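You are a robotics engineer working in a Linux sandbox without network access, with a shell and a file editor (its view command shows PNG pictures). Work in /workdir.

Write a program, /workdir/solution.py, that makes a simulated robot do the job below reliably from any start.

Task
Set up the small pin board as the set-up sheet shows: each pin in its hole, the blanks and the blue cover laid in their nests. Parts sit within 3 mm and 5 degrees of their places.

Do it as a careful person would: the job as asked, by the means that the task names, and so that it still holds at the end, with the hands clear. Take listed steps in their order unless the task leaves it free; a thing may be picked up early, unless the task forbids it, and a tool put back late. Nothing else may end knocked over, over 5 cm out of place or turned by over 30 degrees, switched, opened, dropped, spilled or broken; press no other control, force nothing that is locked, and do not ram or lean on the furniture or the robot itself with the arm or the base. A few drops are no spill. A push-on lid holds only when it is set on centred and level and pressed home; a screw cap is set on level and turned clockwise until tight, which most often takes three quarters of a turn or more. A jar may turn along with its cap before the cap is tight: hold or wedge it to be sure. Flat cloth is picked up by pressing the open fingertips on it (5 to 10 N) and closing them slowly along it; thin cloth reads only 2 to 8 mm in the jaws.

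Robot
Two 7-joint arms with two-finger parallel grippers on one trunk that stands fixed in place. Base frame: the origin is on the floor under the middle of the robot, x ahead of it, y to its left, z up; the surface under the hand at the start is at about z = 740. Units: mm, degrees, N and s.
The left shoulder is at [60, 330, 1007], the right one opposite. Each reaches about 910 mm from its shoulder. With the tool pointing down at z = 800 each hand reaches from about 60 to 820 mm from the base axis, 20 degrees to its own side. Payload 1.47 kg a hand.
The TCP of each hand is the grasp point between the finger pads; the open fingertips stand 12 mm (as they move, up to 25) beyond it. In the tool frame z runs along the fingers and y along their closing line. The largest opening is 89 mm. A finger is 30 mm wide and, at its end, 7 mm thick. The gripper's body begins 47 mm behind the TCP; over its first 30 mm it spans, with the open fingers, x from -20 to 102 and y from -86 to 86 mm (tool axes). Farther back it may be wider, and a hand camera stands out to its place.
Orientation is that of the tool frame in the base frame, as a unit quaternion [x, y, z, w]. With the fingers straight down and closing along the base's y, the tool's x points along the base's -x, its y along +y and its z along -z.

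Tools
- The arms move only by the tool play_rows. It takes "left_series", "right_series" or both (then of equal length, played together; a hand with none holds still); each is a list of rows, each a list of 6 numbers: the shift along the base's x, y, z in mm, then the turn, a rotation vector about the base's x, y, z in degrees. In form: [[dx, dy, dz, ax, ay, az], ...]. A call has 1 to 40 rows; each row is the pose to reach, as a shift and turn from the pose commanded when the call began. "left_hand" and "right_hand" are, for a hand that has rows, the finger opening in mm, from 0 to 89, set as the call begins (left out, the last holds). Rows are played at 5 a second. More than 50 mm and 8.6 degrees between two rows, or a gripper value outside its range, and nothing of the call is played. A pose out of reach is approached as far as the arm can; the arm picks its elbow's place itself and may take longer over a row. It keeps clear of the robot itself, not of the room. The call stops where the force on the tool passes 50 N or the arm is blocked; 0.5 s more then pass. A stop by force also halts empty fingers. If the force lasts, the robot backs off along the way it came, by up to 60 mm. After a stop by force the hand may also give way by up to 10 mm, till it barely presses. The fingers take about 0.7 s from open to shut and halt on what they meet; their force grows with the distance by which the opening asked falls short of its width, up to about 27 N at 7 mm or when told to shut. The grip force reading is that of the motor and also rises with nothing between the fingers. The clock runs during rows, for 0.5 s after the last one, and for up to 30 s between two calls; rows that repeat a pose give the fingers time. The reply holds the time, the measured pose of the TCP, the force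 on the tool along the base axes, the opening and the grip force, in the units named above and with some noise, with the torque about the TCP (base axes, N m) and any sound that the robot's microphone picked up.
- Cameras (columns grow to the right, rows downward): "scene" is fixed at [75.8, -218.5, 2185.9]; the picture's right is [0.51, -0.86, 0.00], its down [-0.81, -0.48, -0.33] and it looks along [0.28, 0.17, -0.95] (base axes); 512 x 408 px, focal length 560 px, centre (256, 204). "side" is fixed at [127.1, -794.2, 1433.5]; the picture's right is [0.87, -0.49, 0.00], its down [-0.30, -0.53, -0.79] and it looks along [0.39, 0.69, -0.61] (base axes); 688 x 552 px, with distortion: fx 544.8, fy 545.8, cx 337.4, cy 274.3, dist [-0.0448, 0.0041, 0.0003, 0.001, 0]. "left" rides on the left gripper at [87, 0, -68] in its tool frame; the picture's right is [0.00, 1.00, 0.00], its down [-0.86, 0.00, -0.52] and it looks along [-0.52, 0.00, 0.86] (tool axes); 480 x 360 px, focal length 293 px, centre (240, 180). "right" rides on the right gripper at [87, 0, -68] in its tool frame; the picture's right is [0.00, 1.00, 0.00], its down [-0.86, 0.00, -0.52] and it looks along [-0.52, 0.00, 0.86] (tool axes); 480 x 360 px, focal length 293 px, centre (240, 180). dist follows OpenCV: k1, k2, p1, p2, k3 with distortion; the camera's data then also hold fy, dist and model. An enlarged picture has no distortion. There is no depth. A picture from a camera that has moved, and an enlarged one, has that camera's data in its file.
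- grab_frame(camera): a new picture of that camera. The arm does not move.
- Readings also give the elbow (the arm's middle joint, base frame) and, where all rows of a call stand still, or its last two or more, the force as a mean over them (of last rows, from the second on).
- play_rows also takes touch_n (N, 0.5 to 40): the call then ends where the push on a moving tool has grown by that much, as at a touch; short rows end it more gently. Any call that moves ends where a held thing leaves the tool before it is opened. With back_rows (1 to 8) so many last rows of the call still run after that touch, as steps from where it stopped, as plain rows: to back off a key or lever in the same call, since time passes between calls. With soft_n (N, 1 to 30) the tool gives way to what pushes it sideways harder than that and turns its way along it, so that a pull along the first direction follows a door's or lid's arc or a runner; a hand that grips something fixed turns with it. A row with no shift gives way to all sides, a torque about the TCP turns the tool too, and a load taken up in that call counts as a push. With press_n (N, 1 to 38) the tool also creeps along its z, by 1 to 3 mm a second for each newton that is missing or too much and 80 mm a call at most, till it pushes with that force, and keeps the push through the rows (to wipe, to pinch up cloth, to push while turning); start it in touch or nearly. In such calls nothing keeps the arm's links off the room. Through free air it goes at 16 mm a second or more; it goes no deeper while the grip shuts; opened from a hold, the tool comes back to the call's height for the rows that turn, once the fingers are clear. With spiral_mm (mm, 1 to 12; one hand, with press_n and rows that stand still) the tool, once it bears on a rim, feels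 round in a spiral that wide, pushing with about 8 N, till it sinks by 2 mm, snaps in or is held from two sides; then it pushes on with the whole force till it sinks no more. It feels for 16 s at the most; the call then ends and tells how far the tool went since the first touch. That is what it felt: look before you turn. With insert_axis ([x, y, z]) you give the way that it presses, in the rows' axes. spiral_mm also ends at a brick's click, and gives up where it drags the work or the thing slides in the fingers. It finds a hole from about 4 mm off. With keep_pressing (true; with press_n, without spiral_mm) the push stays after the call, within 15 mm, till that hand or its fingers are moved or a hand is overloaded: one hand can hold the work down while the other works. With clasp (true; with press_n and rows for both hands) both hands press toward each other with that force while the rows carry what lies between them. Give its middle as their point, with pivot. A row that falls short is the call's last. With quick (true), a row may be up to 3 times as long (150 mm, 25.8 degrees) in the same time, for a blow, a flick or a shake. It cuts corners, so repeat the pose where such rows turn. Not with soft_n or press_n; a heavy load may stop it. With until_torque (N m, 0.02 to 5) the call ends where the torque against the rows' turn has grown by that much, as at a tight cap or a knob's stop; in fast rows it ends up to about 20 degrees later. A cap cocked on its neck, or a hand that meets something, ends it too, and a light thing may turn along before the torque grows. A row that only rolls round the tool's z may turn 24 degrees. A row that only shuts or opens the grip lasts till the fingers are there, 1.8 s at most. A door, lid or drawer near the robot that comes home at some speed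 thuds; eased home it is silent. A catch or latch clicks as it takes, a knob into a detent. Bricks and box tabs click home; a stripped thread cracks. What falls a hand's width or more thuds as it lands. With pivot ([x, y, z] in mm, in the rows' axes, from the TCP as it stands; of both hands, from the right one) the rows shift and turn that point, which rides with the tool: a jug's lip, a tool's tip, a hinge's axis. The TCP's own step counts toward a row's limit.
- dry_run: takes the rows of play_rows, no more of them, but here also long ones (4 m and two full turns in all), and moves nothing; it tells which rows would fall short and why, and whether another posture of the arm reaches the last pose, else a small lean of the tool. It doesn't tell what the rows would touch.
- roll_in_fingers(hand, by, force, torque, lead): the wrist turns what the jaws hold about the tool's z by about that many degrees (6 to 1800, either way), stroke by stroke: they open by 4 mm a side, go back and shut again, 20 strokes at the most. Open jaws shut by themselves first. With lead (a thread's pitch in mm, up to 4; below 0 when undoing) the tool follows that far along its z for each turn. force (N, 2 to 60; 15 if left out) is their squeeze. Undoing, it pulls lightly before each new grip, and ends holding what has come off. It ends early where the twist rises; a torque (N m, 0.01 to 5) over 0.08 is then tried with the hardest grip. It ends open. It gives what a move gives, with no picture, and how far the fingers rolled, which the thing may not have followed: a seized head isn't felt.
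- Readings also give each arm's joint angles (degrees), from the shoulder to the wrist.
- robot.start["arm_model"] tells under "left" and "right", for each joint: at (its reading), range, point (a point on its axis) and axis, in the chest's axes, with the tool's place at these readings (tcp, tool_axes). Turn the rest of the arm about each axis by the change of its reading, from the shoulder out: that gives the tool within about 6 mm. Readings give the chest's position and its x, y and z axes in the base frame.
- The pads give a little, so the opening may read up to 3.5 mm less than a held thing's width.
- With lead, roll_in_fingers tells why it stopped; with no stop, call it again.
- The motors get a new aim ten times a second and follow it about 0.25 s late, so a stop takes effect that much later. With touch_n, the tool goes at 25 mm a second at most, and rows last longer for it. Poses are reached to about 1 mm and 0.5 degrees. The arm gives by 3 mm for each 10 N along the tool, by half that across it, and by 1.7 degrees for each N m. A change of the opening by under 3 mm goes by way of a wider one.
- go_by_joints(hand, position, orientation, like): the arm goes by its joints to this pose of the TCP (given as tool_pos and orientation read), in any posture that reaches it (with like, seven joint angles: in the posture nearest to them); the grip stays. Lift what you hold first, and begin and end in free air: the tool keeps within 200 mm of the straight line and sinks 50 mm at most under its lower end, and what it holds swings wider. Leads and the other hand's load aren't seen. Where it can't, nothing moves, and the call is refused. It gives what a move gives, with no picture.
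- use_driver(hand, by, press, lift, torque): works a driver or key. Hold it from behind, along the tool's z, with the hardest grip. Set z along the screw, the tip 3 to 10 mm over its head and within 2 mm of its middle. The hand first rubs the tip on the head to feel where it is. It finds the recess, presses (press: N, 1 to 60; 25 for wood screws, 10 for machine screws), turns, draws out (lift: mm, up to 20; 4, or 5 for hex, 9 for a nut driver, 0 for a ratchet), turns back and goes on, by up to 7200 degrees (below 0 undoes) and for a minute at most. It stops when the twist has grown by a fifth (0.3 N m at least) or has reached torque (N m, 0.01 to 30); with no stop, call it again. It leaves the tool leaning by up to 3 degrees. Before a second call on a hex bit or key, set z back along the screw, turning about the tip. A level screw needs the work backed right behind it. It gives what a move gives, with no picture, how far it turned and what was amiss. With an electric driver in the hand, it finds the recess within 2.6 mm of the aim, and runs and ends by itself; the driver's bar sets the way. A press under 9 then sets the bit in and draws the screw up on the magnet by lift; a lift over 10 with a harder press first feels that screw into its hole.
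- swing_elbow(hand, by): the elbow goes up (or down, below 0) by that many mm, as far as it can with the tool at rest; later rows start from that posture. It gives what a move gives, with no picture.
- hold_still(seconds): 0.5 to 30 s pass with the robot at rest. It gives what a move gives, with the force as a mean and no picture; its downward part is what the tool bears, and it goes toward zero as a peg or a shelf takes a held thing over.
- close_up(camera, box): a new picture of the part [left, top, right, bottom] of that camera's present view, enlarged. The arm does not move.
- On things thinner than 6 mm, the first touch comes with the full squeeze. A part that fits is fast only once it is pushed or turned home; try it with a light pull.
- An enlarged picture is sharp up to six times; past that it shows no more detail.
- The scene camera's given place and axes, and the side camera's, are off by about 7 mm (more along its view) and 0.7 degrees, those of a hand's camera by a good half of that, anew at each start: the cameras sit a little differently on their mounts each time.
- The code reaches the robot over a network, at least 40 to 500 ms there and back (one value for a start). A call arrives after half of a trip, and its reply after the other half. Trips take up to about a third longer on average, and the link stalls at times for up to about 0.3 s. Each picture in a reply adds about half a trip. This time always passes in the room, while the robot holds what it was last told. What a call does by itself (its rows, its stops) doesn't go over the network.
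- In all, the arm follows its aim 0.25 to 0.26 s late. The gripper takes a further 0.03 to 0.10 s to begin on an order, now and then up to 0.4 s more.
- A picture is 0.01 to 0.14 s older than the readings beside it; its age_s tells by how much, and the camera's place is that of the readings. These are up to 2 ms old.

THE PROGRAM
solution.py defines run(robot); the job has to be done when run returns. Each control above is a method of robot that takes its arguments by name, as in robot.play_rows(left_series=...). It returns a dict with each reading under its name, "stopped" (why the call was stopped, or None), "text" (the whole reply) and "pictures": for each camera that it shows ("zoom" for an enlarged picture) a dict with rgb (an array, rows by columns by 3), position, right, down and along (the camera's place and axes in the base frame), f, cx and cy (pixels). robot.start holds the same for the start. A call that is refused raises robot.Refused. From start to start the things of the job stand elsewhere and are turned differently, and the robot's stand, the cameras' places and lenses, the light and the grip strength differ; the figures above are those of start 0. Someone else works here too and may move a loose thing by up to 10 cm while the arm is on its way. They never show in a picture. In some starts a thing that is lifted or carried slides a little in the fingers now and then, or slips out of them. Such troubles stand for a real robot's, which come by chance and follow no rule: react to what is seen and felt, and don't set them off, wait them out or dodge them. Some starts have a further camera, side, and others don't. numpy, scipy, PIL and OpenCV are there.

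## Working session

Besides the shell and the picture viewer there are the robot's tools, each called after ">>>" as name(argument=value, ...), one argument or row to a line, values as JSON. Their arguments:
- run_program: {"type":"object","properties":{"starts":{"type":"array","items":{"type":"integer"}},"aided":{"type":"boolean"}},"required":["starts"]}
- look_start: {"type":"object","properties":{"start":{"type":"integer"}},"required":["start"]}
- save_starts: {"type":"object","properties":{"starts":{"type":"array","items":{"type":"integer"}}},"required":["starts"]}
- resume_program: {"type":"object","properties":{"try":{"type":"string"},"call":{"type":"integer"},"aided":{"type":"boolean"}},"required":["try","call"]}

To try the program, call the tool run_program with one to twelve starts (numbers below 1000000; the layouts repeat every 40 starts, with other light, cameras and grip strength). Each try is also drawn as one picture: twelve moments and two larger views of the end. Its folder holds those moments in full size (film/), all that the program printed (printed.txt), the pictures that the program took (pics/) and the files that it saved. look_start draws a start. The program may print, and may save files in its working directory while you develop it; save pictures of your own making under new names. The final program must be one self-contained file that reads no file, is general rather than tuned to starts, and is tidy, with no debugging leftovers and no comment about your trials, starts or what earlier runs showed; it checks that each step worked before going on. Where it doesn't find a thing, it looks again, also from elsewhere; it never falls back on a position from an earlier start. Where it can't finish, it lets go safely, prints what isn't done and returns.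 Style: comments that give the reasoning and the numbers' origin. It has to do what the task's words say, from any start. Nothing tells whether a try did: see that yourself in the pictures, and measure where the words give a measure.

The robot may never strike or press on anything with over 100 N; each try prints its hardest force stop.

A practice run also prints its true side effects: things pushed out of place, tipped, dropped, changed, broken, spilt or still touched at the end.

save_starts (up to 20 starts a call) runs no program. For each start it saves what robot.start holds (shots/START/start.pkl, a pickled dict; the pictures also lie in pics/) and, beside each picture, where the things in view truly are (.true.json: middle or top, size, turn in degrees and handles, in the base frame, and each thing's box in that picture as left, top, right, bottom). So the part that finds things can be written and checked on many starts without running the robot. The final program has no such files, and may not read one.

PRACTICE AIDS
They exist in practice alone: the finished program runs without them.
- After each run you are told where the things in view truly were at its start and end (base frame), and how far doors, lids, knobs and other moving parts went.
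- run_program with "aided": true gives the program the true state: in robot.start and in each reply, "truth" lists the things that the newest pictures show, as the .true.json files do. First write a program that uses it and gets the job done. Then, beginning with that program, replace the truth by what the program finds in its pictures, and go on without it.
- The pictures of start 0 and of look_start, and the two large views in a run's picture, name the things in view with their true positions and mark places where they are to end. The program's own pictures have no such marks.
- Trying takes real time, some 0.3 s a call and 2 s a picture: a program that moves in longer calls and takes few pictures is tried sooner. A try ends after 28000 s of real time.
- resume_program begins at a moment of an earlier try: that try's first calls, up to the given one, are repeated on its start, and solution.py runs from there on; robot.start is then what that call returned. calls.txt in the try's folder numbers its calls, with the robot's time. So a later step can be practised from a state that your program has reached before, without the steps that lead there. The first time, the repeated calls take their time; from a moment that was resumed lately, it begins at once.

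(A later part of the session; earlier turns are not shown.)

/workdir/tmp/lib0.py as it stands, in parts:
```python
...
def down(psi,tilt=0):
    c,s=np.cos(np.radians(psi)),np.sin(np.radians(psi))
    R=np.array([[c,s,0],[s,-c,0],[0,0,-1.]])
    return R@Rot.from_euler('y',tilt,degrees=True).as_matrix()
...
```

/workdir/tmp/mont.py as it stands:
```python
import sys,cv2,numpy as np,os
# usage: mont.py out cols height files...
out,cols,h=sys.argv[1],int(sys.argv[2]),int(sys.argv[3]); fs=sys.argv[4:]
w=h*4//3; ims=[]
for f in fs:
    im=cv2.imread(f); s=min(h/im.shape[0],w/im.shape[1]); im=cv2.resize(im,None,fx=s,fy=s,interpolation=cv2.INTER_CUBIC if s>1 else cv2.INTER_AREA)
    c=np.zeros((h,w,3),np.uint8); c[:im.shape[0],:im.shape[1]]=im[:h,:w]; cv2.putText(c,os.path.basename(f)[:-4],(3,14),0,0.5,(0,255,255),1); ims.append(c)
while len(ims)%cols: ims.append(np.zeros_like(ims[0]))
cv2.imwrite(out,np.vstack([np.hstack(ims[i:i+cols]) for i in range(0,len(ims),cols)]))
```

>>> run_program(
  starts=[0],
)

```text
start 0: the program ran to its end; ended at 183 s after 87 calls; force stops 0; side effects: none; picture: runs/005_start0/film.png
truly, at the start (base frame, mm): nest pin middle [271.0, 190.0, 771.0], turned -67.0 degrees; nest pin middle [335.0, 78.0, 771.0], turned 125.0 degrees; nest pin middle [509.0, 329.0, 771.0], turned -116.0 degrees; nest pin middle [478.0, 410.0, 771.0], turned -98.0 degrees; nest pin middle [394.0, 146.0, 767.0], turned 12.0 degrees; nest pin middle [295.0, 70.0, 771.0], turned 46.0 degrees; nest pin middle [317.0, 397.0, 748.0], turned 0.0 degrees; nest pin middle [601.0, 394.0, 771.0], turned 75.0 degrees; nest pin middle [606.0, 200.0, 771.0], turned -119.0 degrees; nest pin middle [268.0, 242.0, 771.0], turned -102.0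 degrees; nest pin middle [634.0, -7.0, 771.0], turned -42.0 degrees; strip blank middle [389.0, -435.0, 761.0], turned -72.0 degrees; strip blank middle [542.0, -387.0, 761.0], turned -72.0 degrees; notched blank middle [465.0, -411.0, 761.0], turned -72.0 degrees; notched blank middle [618.0, -362.0, 761.0], turned -72.0 degrees; pierced blank middle [572.0, 291.0, 761.0], turned -89.0 degrees
truly, at the end (base frame, mm): nest pin middle [271.0, 190.0, 771.0], turned -67.0 degrees; nest pin middle [335.0, 78.0, 771.0], turned 125.0 degrees; nest pin middle [509.0, 329.0, 771.0], turned -116.0 degrees; nest pin middle [478.0, 410.0, 771.0], turned -98.0 degrees; nest pin middle [394.0, 146.0, 767.0], turned 12.0 degrees; nest pin middle [295.0, 70.0, 771.0], turned 46.0 degrees; nest pin middle [317.0, 397.0, 748.0], turned 0.0 degrees; nest pin middle [601.0, 394.0, 771.0], turned 75.0 degrees; nest pin middle [606.0, 200.0, 771.0], turned -119.0 degrees; nest pin middle [268.0, 242.0, 771.0], turned -102.0 degrees; nest pin middle [634.0, -7.0, 771.0], turned -42.0 degrees; strip blank middle [389.0, -435.0, 761.0], turned -72.0 degrees; strip blank middle [542.0, -387.0, 761.0], turned -72.0 degrees; notched blank middle [465.0, -411.0, 761.0], turned -72.0 degrees; notched blank middle [618.0, -362.0, 761.0], turned -72.0 degrees; pierced blank middle [572.0, 291.0, 761.0], turned -89.0 degrees

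 117.6 [450.0, 89.2, 900.0] [0.706, 0.708, -0.001, -0.001] [66.8, 3.2, -35.5, 125.4, 2.5, 52.2, 120.0] 0.0 [-0.1, 0.2, -0.1] None
touch 89 132.3 [450.9, -600.7, 752.3] [1.0, 0.002, 0.002, 0.0] [82.5, -49.5, -114.6, 122.7, -61.4, 51.7, 5.8] 88.8 [0.1, 0.0, 0.1] stopped in row 20 (right hand): the force on the tool changed by as much as was asked; the commanded pose now lies on the row's line, as far along as the tool got
[0.1, 0.06, -0.2] [451.0, -600.7, 752.3]
touch 70 141.1 [449.8, -599.1, 758.8] [1.0, 0.002, -0.001, 0.002] [82.0, -48.6, -113.6, 123.0, -60.5, 52.4, 5.5] 70.1 [-0.1, 0.0, -0.3] stopped in row 13 (right hand): the force on the tool changed by as much as was asked; the commanded pose now lies on the row's line, as far along as the tool got
[0.12, -0.06, 0.23] [449.8, -599.1, 758.8]
touch 56 149.3 [450.4, -599.6, 761.8] [1.0, 0.003, -0.001, 0.0] [81.8, -48.3, -113.3, 122.9, -59.9, 52.6, 5.0] 56.0 [-0.1, -0.4, 0.2] stopped in row 10 (right hand): the force on the tool changed by as much as was asked; the commanded pose now lies on the row's line, as far along as the tool got
[-0.27, -0.17, 0.2] [450.4, -599.6, 761.8]
touch 48 156.7 [450.7, -601.2, 763.2] [1.0, 0.002, -0.001, -0.001] [81.7, -48.3, -113.2, 122.6, -59.5, 52.7, 4.6] 48.3 [-0.1, -0.2, 0.1] stopped in row 7 (right hand): the force on the tool changed by as much as was asked; the commanded pose now lies on the row's line, as far along as the tool got
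[0.07, 0.13, 0.04] [450.7, -601.2, 763.2]
touch 30 163.9 [450.0, -601.1, 764.9] [1.0, -0.002, 0.0, 0.0] [81.4, -47.8, -113.0, 123.0, -59.2, 52.5, 5.0] 30.1 [-0.1, -0.6, -0.4] stopped in row 7 (right hand): the force on the tool changed by as much as was asked; the commanded pose now lies on the row's line, as far along as the tool got
[-0.03, 0.04, -0.01] [450.1, -601.1, 764.9]
touch 16 171.4 [450.2, -600.2, 765.5] [1.0, -0.001, 0.0, -0.001] [81.6, -47.7, -113.0, 122.9, -59.0, 52.5, 4.9] 16.5 [0.3, 0.5, -0.4] stopped in row 8 (right hand): the force on the tool changed by as much as was asked; the commanded pose now lies on the row's line, as far along as the tool got
[-0.07, 0.19, 0.32] [450.1, -600.3, 765.5]
touch 0 179.0 [450.7, -600.5, 764.4] [1.0, 0.0, 0.0, -0.002] [81.7, -48.0, -113.2, 122.7, -58.8, 52.6, 4.6] 0.3 [0.8, 0.9, 1.4] stopped in row 9 (right hand): the force on the tool changed by as much as was asked; the commanded pose now lies on the row's line, as far along as the tool got
[-0.06, 0.07, 0.35] [450.7, -600.5, 764.4]
```

```bash
cd /workdir; R=runs/005_start0; head -14 $R/printed.txt | cut -c1-200; python3 tmp/mont.py tmp/a.png 5 300 $R/cal_right?.png $R/cal_left?.png $R/grip{89,56,30,16,0}.png $R/gripb{89,56,30,16,0}.png;  python3 tmp/mont.py tmp/b.png 4 380 $R/card?.png $R/sh?.png $R/scene_park.png
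```

```text
 3.9 [330.4, 480.1, 1019.7] [1.0, 0.0, 0.001, -0.001] [24.4, -46.3, -38.8, 137.0, -27.3, 83.0, -1.2] 88.9 [0.2, 0.5, -0.6] None
 7.9 [329.9, -480.3, 1019.6] [1.0, 0.0, 0.001, 0.0] [24.3, -46.3, -38.9, 136.9, -27.2, 83.1, -1.3] 88.8 [0.1, -0.1, -0.2] None
[540. -20. 960.] 17.8 [541.0, -22.4, 960.9] [1.0, 0.001, 0.001, 0.0] [49.6, 20.8, -20.4, 92.4, 7.6, 68.1, 27.6] 88.8 [0.2, -0.1, 0.4] None
[470.  50. 960.] 22.1 [468.7, 52.1, 958.8] [0.707, 0.707, -0.001, 0.002] [46.5, 17.6, -3.9, 95.8, 1.0, 66.7, -47.6] 88.8 [-0.4, 0.0, -0.8] None
[409.4  15.  900. ] 26.4 [409.1, 15.3, 900.1] [0.261, 0.965, 0.0, 0.0] [41.2, 8.3, 3.6, 118.3, -0.6, 53.4, -104.7] 88.8 [-0.1, -0.7, -1.0] None
[493.9 -85.8 900. ] 35.2 [493.2, -86.1, 900.0] [0.819, -0.574, 0.001, -0.003] [48.4, 9.7, -19.9, 117.4, 4.2, 53.2, 96.4] 88.8 [-0.9, -0.4, 0.4] None
[428. -20. 930.] 39.1 [428.8, -19.9, 929.7] [0.976, 0.002, 0.216, 0.002] [55.8, -5.0, -10.5, 135.0, -32.4, 36.3, 69.0] 88.8 [-0.4, 0.0, -0.6] None
[540. -20. 960.] 47.7 [540.2, -20.2, 959.5] [1.0, 0.001, 0.001, 0.0] [49.8, 25.5, -17.5, 85.4, 7.9, 70.2, 31.4] 88.9 [-0.5, 0.9, -0.6] None
[470. -90. 960.] 52.0 [469.8, -88.7, 960.0] [0.707, -0.707, -0.002, -0.001] [45.8, 23.1, -0.2, 87.6, -0.1, 69.5, -44.3] 88.9 [0.7, 0.1, -0.6] None
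[409.4 -55.  900. ] 55.6 [409.4, -55.1, 900.2] [-0.259, 0.966, 0.002, 0.0] [39.4, 13.7, 9.1, 111.4, -2.7, 55.4, -100.2] 88.9 [0.4, 0.0, 0.7] None
[493.9  45.8 900. ] 64.4 [493.3, 44.8, 900.3] [0.819, 0.574, -0.001, -0.001] [53.3, 14.1, -21.4, 111.7, 6.3, 55.3, 99.0] 88.9 [0.3, -0.1, 0.1] None
[428. -20. 930.] 68.4 [429.3, -20.3, 930.4] [0.977, -0.002, 0.214, 0.002] [61.9, 0.4, -13.2, 128.7, -30.4, 37.8, 70.6] 88.9 [0.2, -0.4, -0.3] None
 80.5 [450.3, -121.9, 898.5] [-0.665, 0.665, 0.24, 0.241] [67.6, -5.3, -53.5, 139.5, 51.6, 45.8, 66.0] 88.8 [-0.1, -0.3, -0.5] None
 82.5 [449.3, 89.6, 899.9] [1.0, -0.001, 0.001, 0.001] [75.7, 3.2, -44.4, 126.0, 2.8, 51.7, 29.5] 88.9 [-0.3, -1.5, -0.5] None
```

View /workdir/tmp/a.png

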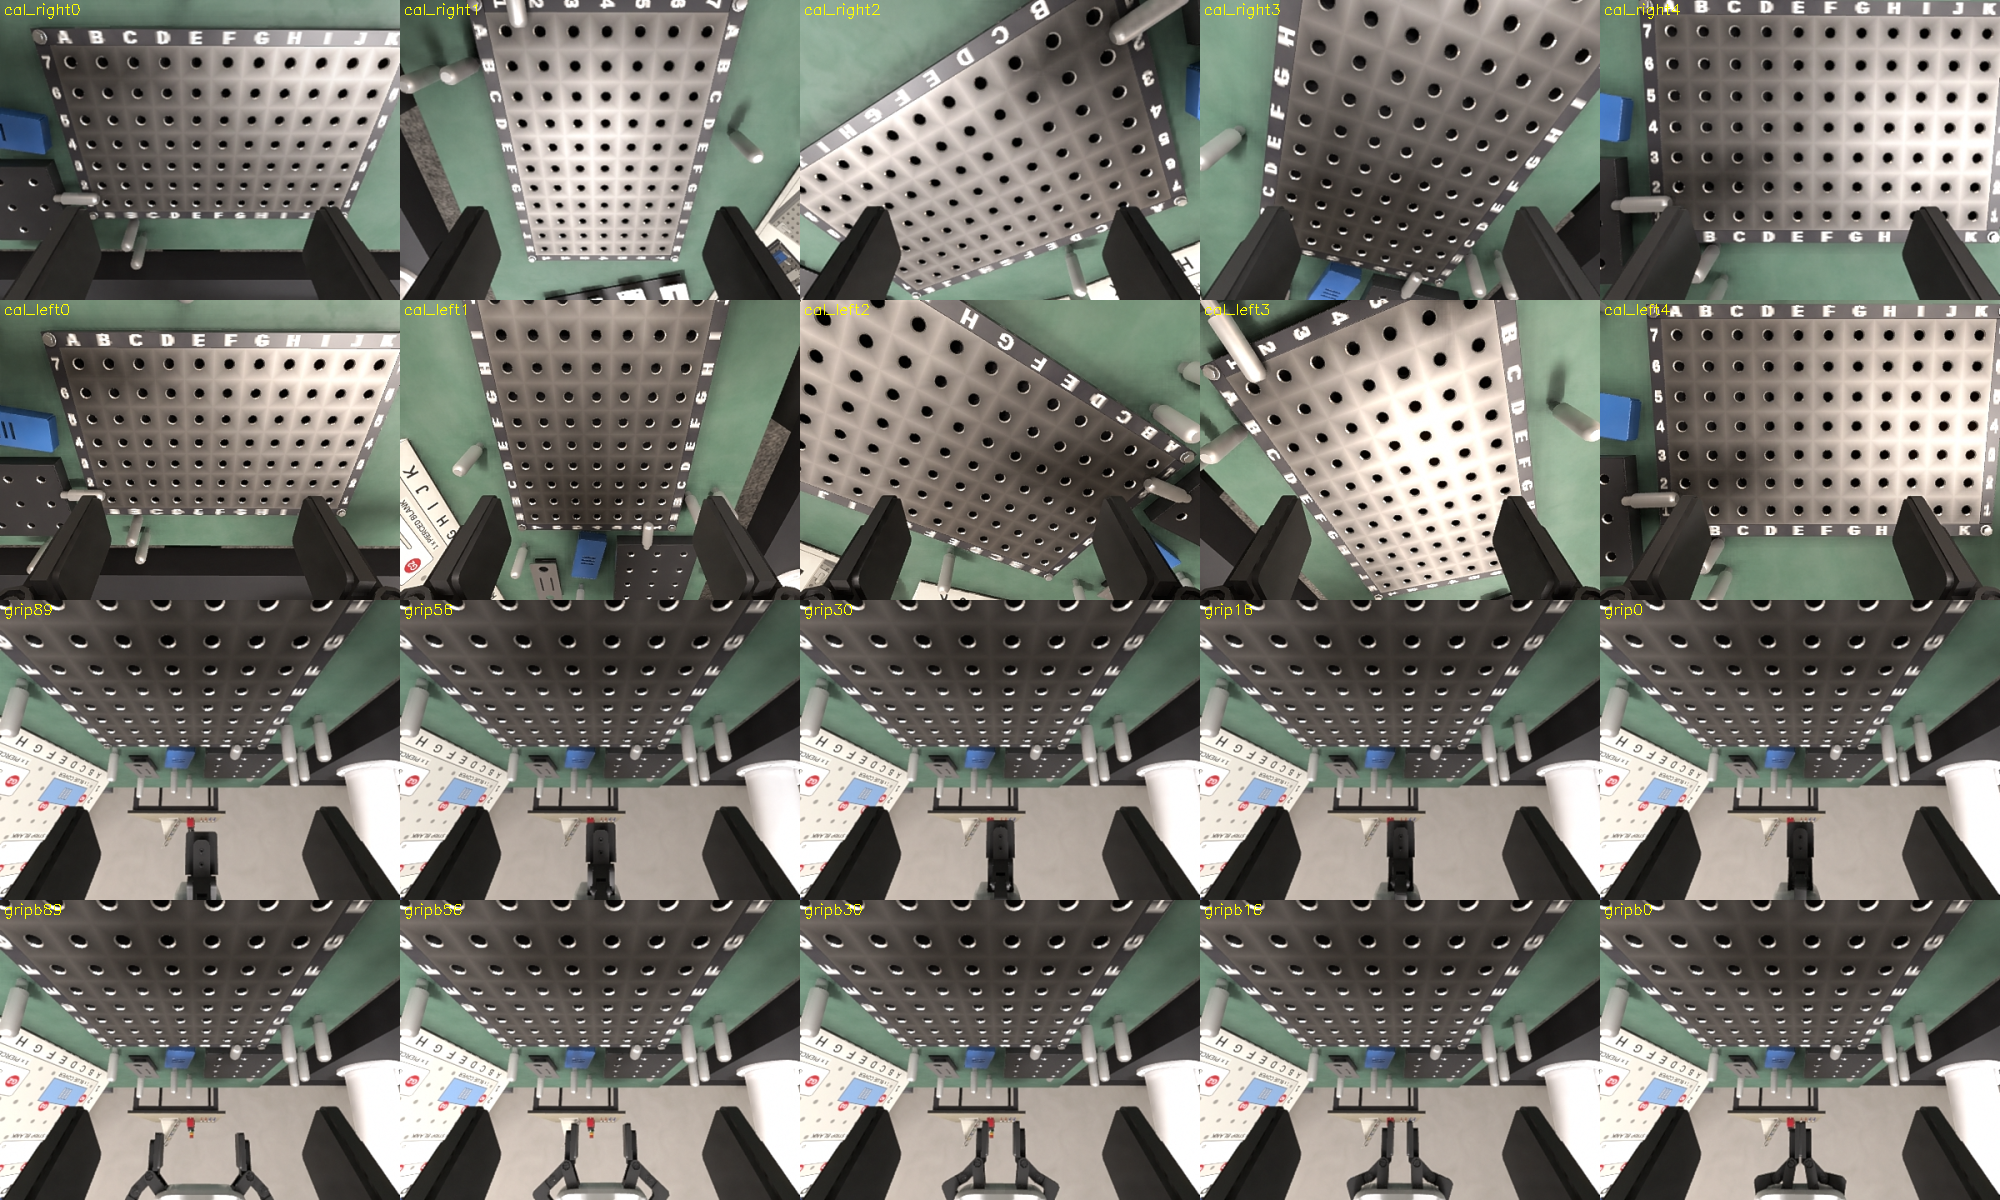

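View /workdir/tmp/b.png

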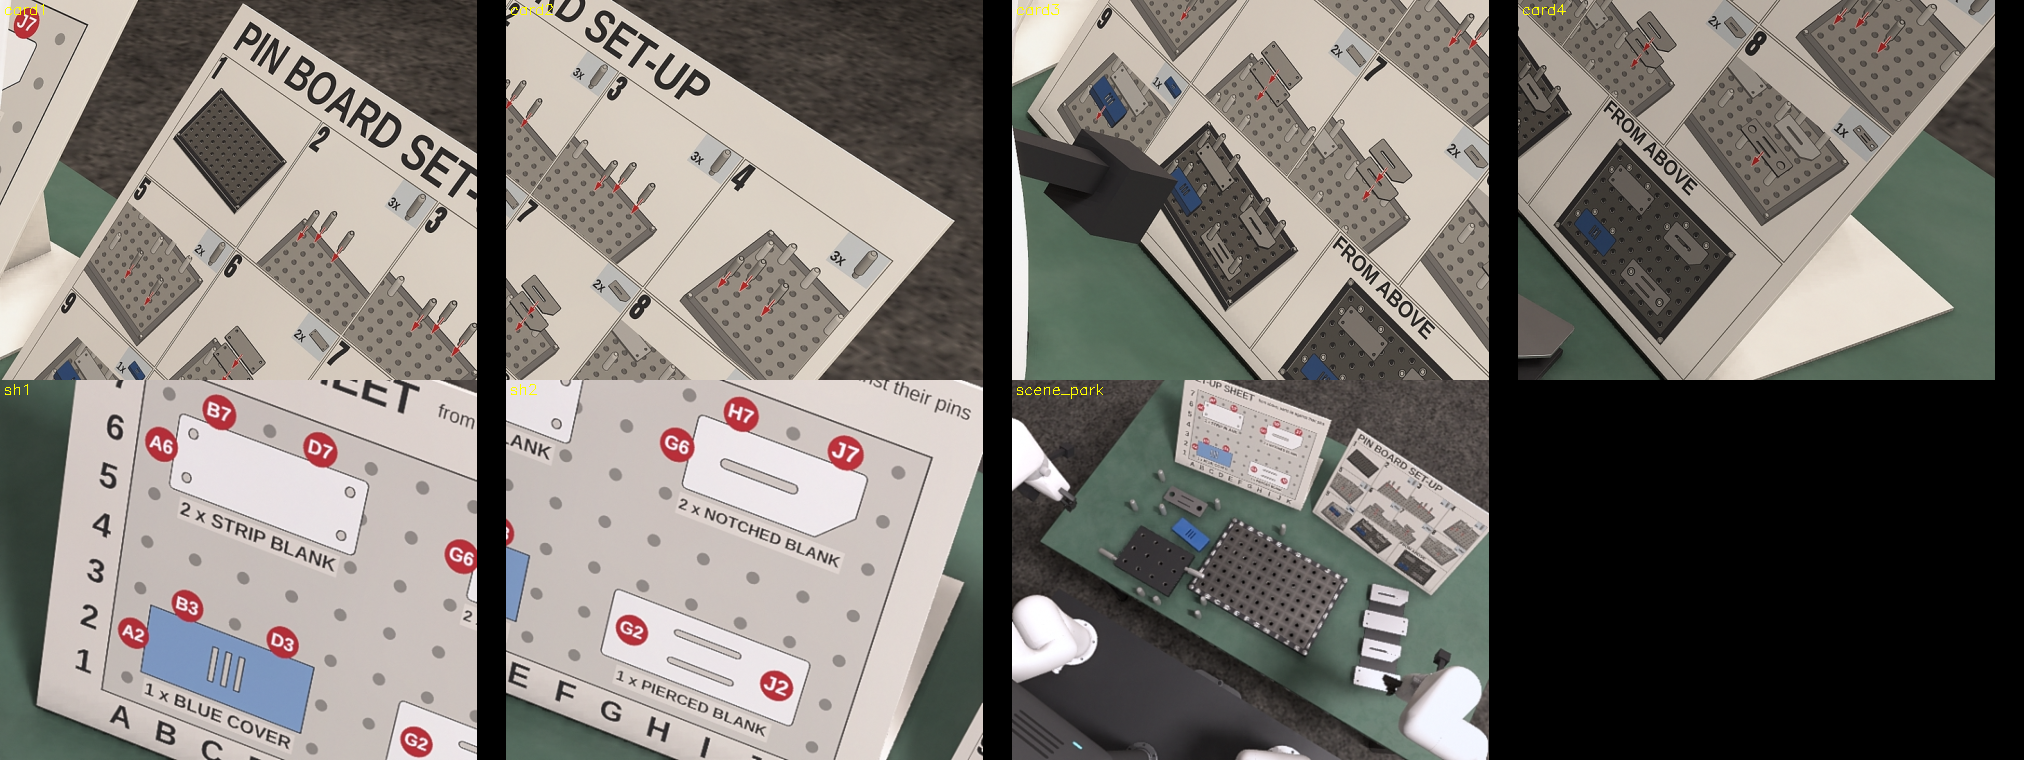

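```bash
cd /workdir
cat > tmp/cal.py <<'E'
import pickle,cv2,numpy as np
from scipy.optimize import least_squares
from scipy.spatial.transform import Rotation as Rot
R='runs/005_start0/'
def cam(p,c=np.zeros(6)):
    A=np.stack([p['right'],p['down'],p['along']],1); A=Rot.from_matrix(A).as_matrix()
    return p['position']+A@c[:3],A@Rot.from_rotvec(c[3:6],degrees=True).as_matrix()
def proj(p,X,c=np.zeros(6)):
    o,A=cam(p,c); q=(X-o)@A; return q[...,:2]/q[...,2:]*p['f']*(1+(c[6] if len(c)>6 else 0))+[p['cx']-.5,p['cy']-.5]
def back(p,uv,z):
    o,A=cam(p); d=np.c_[(uv-[p['cx']-.5,p['cy']-.5])/p['f'],np.ones(len(uv))]@A.T; return o+d*((z-o[2])/d[:,2])[:,None]
obs=[]
for h in('right','left'):
  for i in range(5):
    p=pickle.load(open(R+f'cal_{h}{i}.pkl','rb'))
    g=cv2.cvtColor(p['rgb'],cv2.COLOR_RGB2GRAY).astype(np.float32); g=cv2.resize(g,None,fx=3,fy=3,interpolation=cv2.INTER_CUBIC)
    bg=cv2.medianBlur(g.clip(0,255).astype(np.uint8),101).astype(np.float32)
    n,l,st,c=cv2.connectedComponentsWithStats((g<0.35*bg).astype(np.uint8))
    uv=(c+.5)/3-.5; X=back(p,uv,758); d=np.linalg.norm(X-p['position'],axis=1)
    depth=(X-p['position'])@p['along']; area=st[:,4]/9*(depth/p['f'])**2*depth/(p['position'][2]-758)
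    ok=(area>50)&(area<160)&(d<1.5*(p['position'][2]-758))
    obs.append([h,p,uv[ok],X[ok]]); print(h,i,ok.sum(),np.median(np.sqrt(area[ok]*4/np.pi)))
    s=p['state']; T=Rot.from_quat(s[h+'_orientation']).as_matrix(); print(T.T@(p['position']-s[h+'_tool_pos']),T.T@p['along'])
X=obs[4][3]; D=np.linalg.norm(X[:,None]-X[None],axis=2); print(np.median(D[(D>20)&(D<38)]))
best=None
for pit in np.arange(28,34,.1):
  for a in np.radians(np.arange(-10,10,.2)):
    u=X[:,0]*np.cos(a)+X[:,1]*np.sin(a); v=-X[:,0]*np.sin(a)+X[:,1]*np.cos(a)
    eu,ev=np.exp(2j*np.pi*u/pit).sum(),np.exp(2j*np.pi*v/pit).sum()
    if best is None or abs(eu)+abs(ev)>best[0]: best=(abs(eu)+abs(ev),pit,a,np.angle(eu)*pit/2/np.pi,np.angle(ev)*pit/2/np.pi)
print(best); _,pit,a,u0,v0=best; M=np.array([[np.cos(a),-np.sin(a)],[np.sin(a),np.cos(a)]])
c0=np.round((np.array([475,-20])@M-[u0,v0])/pit)
for o in obs:
    ij=(o[3][:,:2]@M-[u0,v0])/pit-c0; ok=(np.abs(ij-ij.round()).max(1)<.3)&(abs(ij[:,0])<3.4)&(abs(ij[:,1])<5.4); o[2]=o[2][ok]; o[3]=ij[ok].round()
def res(x,ff):
    r=[]
    for h,p,uv,ij in obs:
        a=x[3];M=np.array([[np.cos(a),-np.sin(a)],[np.sin(a),np.cos(a)]])
        P=np.c_[x[:2]+x[4]*ij@M.T,np.full(len(ij),x[2])]
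        c=(x[5:12] if h=='right' else x[12:19]).copy(); c[6]*=ff
        r.append((proj(p,P,c)-uv).ravel())
    return np.concatenate(r)
for ff in (0,1):
    s=least_squares(res,np.r_[M@(c0*pit+[u0,v0]),758,a,pit,np.zeros(14)],loss='soft_l1',f_scale=.3,args=(ff,))
    np.set_printoptions(suppress=True,precision=3); print(s.x,np.median(abs(s.fun)))
E
python3 tmp/cal.py
```

```text
right 0 75 9.303652836097994
[ 87.63604973  -0.52486395 -67.32486395] [-0.51751133 -0.00103331  0.85566669]
right 1 62 10.039450006448664
[ 86.91492073   1.49502642 -67.36736191] [-5.16771994e-01 -8.09335373e-04  8.56100217e-01]
right 2 46 9.821385736089795
[ 85.6223236    1.08981714 -67.8       ] [-0.51655395  0.00112775  0.8562    ]
right 3 48 9.323064559924912
[ 86.51838306  -1.40573748 -67.34904079] [-5.18122827e-01 -1.51815202e-04  8.55253520e-01]
right 4 76 10.005359434233464
[ 87.33344862  -0.47941796 -67.01058805] [-0.51652222 -0.00136954  0.85621215]
left 0 75 9.456744947293968
[ 87.83404893   0.57553405 -67.42446595] [-5.17411734e-01 -8.33111734e-04  8.55666888e-01]
left 1 65 9.04339232615016
[ 87.01321412  -1.30440471 -67.77174261] [-5.17674529e-01 -8.49022160e-06  8.55505173e-01]
left 2 57 9.497930279287788
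[ 86.21657221  -1.16451255 -67.39433646] [-5.17751898e-01  4.39512178e-04  8.55544802e-01]
left 3 51 9.975859566576252
[ 86.521333     1.16129335 -67.14588843] [-5.16406017e-01  3.02932699e-04  8.56355559e-01]
left 4 80 9.933160129233752
[ 87.32655806   0.45176116 -66.81188644] [-0.51703973 -0.00089887  0.85593982]
33.21076402090632
(np.float64(150.56079609578742), np.float64(33.200000000000074), np.float64(-0.0034906585039892668), np.float64(10.80231789850829), np.float64(-16.36200046790002))
[476.27  -18.027 757.401   0.004  31.883  -2.173  -0.644  11.741   0.263
   0.405  -0.3   102.352  -0.518   0.753   0.012   0.062  -0.144  -0.456
   0.   ] 0.2437413238865176
[476.232 -18.045 757.293   0.004  31.818  -2.177  -0.93   10.373   0.205
   0.405  -0.293   0.008  -0.551   0.675  -0.292   0.052  -0.136  -0.445
   0.004] 0.2520281379671587
```

```bash
cd /workdir; python3 - <<'E'
import pickle,json,numpy as np
from scipy.spatial.transform import Rotation as Rot
np.set_printoptions(suppress=True,precision=2,linewidth=200)
o=[]
for s in range(40):
    d=pickle.load(open(f'shots/{s}/start.pkl','rb'))
    t=json.load(open(f'shots/{s}/pics/000_scene.true.json'))['things']
    r=[]
    for h in('left','right'):
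        p=d['pictures'][h];T=Rot.from_quat(d[h+'_orientation']).as_matrix()
        r+=list(T.T@(p['position']-d[h+'_tool_pos']))+list(T.T@p['right']*57.3)[::2]
        r+=list(np.array(d['arm_model'][h]['tcp'])+d['chest position']-d[h+'_tool_pos'])
    o.append(r); sc=d['pictures']['scene']
    if s<14: print(s,np.array(r),d['chest position'],t[-1]['foot_top_z'],sc['position'],sc['f'],'dist' in sc, 'dist' in d['pictures']['left'])
print(np.mean(o,0),np.std(o,0))
D=[pickle.load(open(f'shots/{s}/start.pkl','rb')) for s in range(40)]
for k in ['left_tool_pos','right_tool_pos','left_joint angles','right_joint angles','chest position']:
    a=np.array([d[k] for d in D]); print(k,a.min(0),a.max(0))
a=np.array([list(d['pictures']['scene']['position'])+[d['pictures']['scene']['f'],'dist' in d['pictures']['scene'],d['pictures']['left']['f']] for d in D]); print(a.min(0),a.max(0))
T=[json.load(open(f'shots/{s}/pics/000_scene.true.json'))['things'] for s in range(40)]
P=np.array([[x['centre'] for x in t[:11]] for t in T]); print(P.reshape(-1,3).min(0),P.reshape(-1,3).max(0))
print(set((x['name'],tuple(x['size'])) for t in T for x in t))
print('nearest',sorted([round(np.sort(np.linalg.norm(p[:,None,:2]-p[None,:,:2],axis=2),axis=None)[11]) for p in P]))
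print('left reach',np.linalg.norm(P[:,:,:2]-[60,330],axis=2).max(1).round(),np.linalg.norm(P[:,:,:2]-[60,330],axis=2).min(1).round())
print('right n<690',(np.linalg.norm(P[:,:,:2]-[60,-330],axis=2)<690).sum(1))
print([(s,x['centre'],x['tilt']) for s,t in enumerate(T) for x in t[:11] if x['tilt']<=3 and (x['centre'][2]!=771 or x['tilt'])])
E
```

```text
0 [ 85.5   -0.6  -67.4   -0.07  -0.03  -0.1    0.4    0.2   85.5    0.2  -67.1   -0.08  -0.05   0.     0.4    0.1 ] [0.0, 0.3, 1007.2] [760.0, 762.0] [  75.8 -218.5 2185.9] 560.5 False False
1 [ 85.8   -0.6  -67.3   -0.01   0.02   0.1    0.     0.    85.6    0.5  -67.3    0.02   0.02   0.1    0.3    0.1 ] [0.1, 0.0, 1007.0] [760.0, 762.0] [ 201.1  -97.3 1920.7] 377.4 False False
2 [ 85.8   -0.1  -67.1   -0.02   0.08  -0.1   -0.1   -0.1   86.2    0.5  -67.5   -0.01   0.05   0.1   -0.1    0.1 ] [-0.0, -0.1, 1007.0] [760.0, 762.0] [ 539.9  120.2 1890.1] 300.1 False False
3 [ 87.1   -0.7  -67.2    0.09   0.04  -0.1    0.    -0.1   86.4   -1.2  -67.5    0.08   0.06  -0.2    0.     0.  ] [-0.1, 0.0, 1006.9] [760.0, 762.0] [ 628.8   53.6 1904.5] 400.0 False False
4 [ 87.4    0.   -67.5   -0.06  -0.03   0.     0.1    0.    87.2   -0.6  -67.4   -0.01  -0.04  -0.1    0.    -0.2 ] [-0.0, -0.0, 1007.0] [760.0, 762.0] [ 258.1 -108.9 1902.8] 426.8 False False
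5 [ 86.    -0.7  -67.3   -0.01   0.06   0.    -0.1    0.    85.7   -0.1  -67.2   -0.01   0.07  -0.1   -0.1   -0.1 ] [0.0, -0.2, 1007.0] [760.0, 762.0] [ 155.4 -168.1 1880.9] 452.4 False False
6 [ 86.1    0.5  -67.4    0.09  -0.06  -0.2    0.1    0.    86.9    0.9  -67.3    0.09  -0.04  -0.2    0.2    0.1 ] [-0.2, 0.1, 1007.1] [760.0, 762.0] [ 190.8 -305.9 1869.9] 461.3 False False
7 [ 87.5    0.   -67.4   -0.03   0.01   0.     0.     0.    87.3   -0.9  -67.2   -0.02   0.01   0.1   -0.1   -0.1 ] [0.1, 0.0, 1007.0] [760.0, 762.0] [ 284.1    0.7 1874.9] 441.5 False False
8 [ 85.6   -0.2  -67.3   -0.1   -0.01  -0.1    0.1    0.    85.8    0.5  -67.3   -0.09  -0.02   0.3   -0.1    0.  ] [0.1, -0.0, 1007.0] [760.0, 762.0] [ 497.6  117.5 2274.5] 414.8 False False
9 [ 86.8    0.8  -67.     0.06   0.01  -0.2    0.1   -0.3   87.7   -0.2  -67.7    0.04  -0.01  -0.1   -0.2    0.  ] [-0.1, 0.0, 1006.8] [760.0, 762.0] [ 165.2   88.3 1968.2] 499.0 False False
10 [ 87.    -0.8  -67.3   -0.02  -0.04  -0.1    0.4   -0.1   86.1   -0.6  -67.3   -0.04   0.     0.     0.2   -0.1 ] [0.0, 0.1, 1006.8] [760.0, 762.0] [-125.5 -169.  2169.5] 560.5 False False
11 [ 86.27  -0.9  -67.17  -0.06  -0.09  -0.1    0.     0.1   85.7   -0.2  -67.5   -0.1   -0.05  -0.1    0.     0.3 ] [0.0, 0.0, 1007.2] [760.0, 762.0] [ 681.9   46.4 2298.8] 560.5 False False
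12 [ 87.6    0.7  -67.3    0.06  -0.02   0.     0.     0.    87.9   -0.4  -67.2    0.03  -0.01   0.    -0.1   -0.1 ] [0.0, -0.0, 1006.9] [760.0, 762.0] [  37.5 -280.9 2144.6] 560.5 False False
13 [ 85.6    0.3  -67.2   -0.06  -0.01  -0.1    0.     0.1   86.     0.7  -67.3   -0.07  -0.01   0.1   -0.2    0.2 ] [-0.1, -0.1, 1007.1] [760.0, 762.0] [ 136.1 -191.6 1886.3] 394.1 False False
[ 86.51  -0.06 -67.37   0.    -0.01  -0.03   0.05   0.03  86.51   0.   -67.39   0.01   0.     0.01   0.07   0.06] [0.72 0.63 0.19 0.05 0.04 0.11 0.15 0.15 0.75 0.65 0.16 0.06 0.04 0.16 0.18 0.15]
left_tool_pos [273.2  61.7 983.1] [ 533.4  669.1 1092.4]
right_tool_pos [ 366.3 -246.5  982.7] [ 526.    51.6 1091.3]
left_joint angles [ -94.8  -52.9  -66.2  108.8  -37.4   67.  -165.7] [ 90.8   3.2  75.2 129.6  23.3  97.  154.9]
right_joint angles [ -68.9  -36.7  -69.1   80.4  -31.2   66.8 -153.6] [  99.4   26.3   96.6  126.3    0.7   87.9 -132.6]
chest position [  -0.2   -0.2 1006.8] [   0.2    0.3 1007.3]
[-125.5 -471.2 1831.9  300.1    0.   293.4] [ 748.   236.8 2298.8  560.5    0.   293.4]
[ 213. -304.  748.] [763. 516. 778.]
{('notched blank', (104.0, 48.0, 2.0)), ('nest pin', (16.0, 16.0, 63.0)), ('pierced blank', (128.0, 48.0, 2.0)), ('strip blank', (120.0, 48.0, 2.0))}
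nearest [21, 33, 33, 34, 34, 36, 39, 39, 39, 40, 41, 41, 41, 41, 41, 42, 43, 43, 44, 45, 46, 46, 47, 48, 48, 48, 49, 51, 51, 52, 53, 53, 53, 56, 57, 59, 60, 67, 69, 79]
left reach [666. 551. 730. 568. 679. 616. 674. 562. 687. 587. 689. 621. 705. 639. 640. 524. 597. 639. 747. 664. 684. 742. 577. 653. 693. 580. 669. 772. 624. 620. 695. 544. 622. 780. 589. 733. 670. 462. 631.
 719.] [226. 161. 327. 162. 303. 238. 281. 186. 212. 165. 255. 282. 347. 267. 279. 228. 252. 317. 332. 300. 303. 216. 266. 327. 317. 265. 258. 311. 196. 219. 289. 274. 188. 323. 205. 326. 344. 244. 273.
 345.]
right n<690 [ 6  6  6  6  3  6  5  7  7  7  8  5  7  5  5  8  4  4  6  4  6  9  7  4  7  4  8  4 10  2  9  4  7  6  4  3  5  7  6  6]
[(6, [429.0, 28.0, 778.0], 0), (9, [361.0, 46.0, 778.0], 0), (12, [543.0, 46.0, 778.0], 0), (18, [421.0, 118.0, 778.0], 0), (23, [621.0, 96.0, 778.0], 0), (25, [475.0, -50.0, 778.0], 0), (26, [425.0, -40.0, 778.0], 0), (36, [479.0, -40.0, 778.0], 0)]
```

```bash
cd /workdir
python3 - <<'E'
import pickle,cv2,numpy as np
from scipy.spatial.transform import Rotation as Rot
R='runs/005_start0/'
ims=[]
for n in ['gripb89','gripb56','gripb30','gripb16','grip30']:
    p=pickle.load(open(R+n+'.pkl','rb')); c=np.array([-2.173,-0.644,11.741,0.263,0.405,-0.3])
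    A=np.stack([p['right'],p['down'],p['along']],1); o=p['position']+A@c[:3]-[1.3,.45,0]; A=A@Rot.from_rotvec(c[3:],degrees=True).as_matrix()
    t=np.array(p['state']['left_tool_pos'])
    u,v=np.meshgrid(np.arange(-90,90,1/3),np.arange(70,-35,-1/3))
    X=t+np.stack([u,0*u-(15 if n=='grip30' else 0),v],-1); q=(X-o)@A; uv=(q[...,:2]/q[...,2:]*p['f']+[239.5,179.5]).astype(np.float32)
    im=cv2.remap(p['rgb'][:,:,::-1].copy(),uv[...,0],uv[...,1],cv2.INTER_CUBIC); im=(255*(im/255)**.6).astype(np.uint8)
    for k in range(-80,90,20): cv2.line(im,((k+90)*3,0),((k+90)*3,400),(0,200,255),1); cv2.putText(im,str(k),((k+90)*3,310),0,.4,(0,0,255))
    for k in range(-20,70,20): cv2.line(im,(0,(70-k)*3),(600,(70-k)*3),(0,200,255),1); cv2.putText(im,str(-k),(0,(70-k)*3),0,.4,(0,0,255))
    ims.append(im)
im=cv2.imread('shots/1/pics/000_side.png')[0:160,150:425]; ims.append(cv2.resize(im,(540,315),interpolation=cv2.INTER_CUBIC))
cv2.imwrite('tmp/a.png',np.vstack([np.hstack(ims[:3]),np.hstack(ims[3:])]))
E
```

```text
(no output)
```

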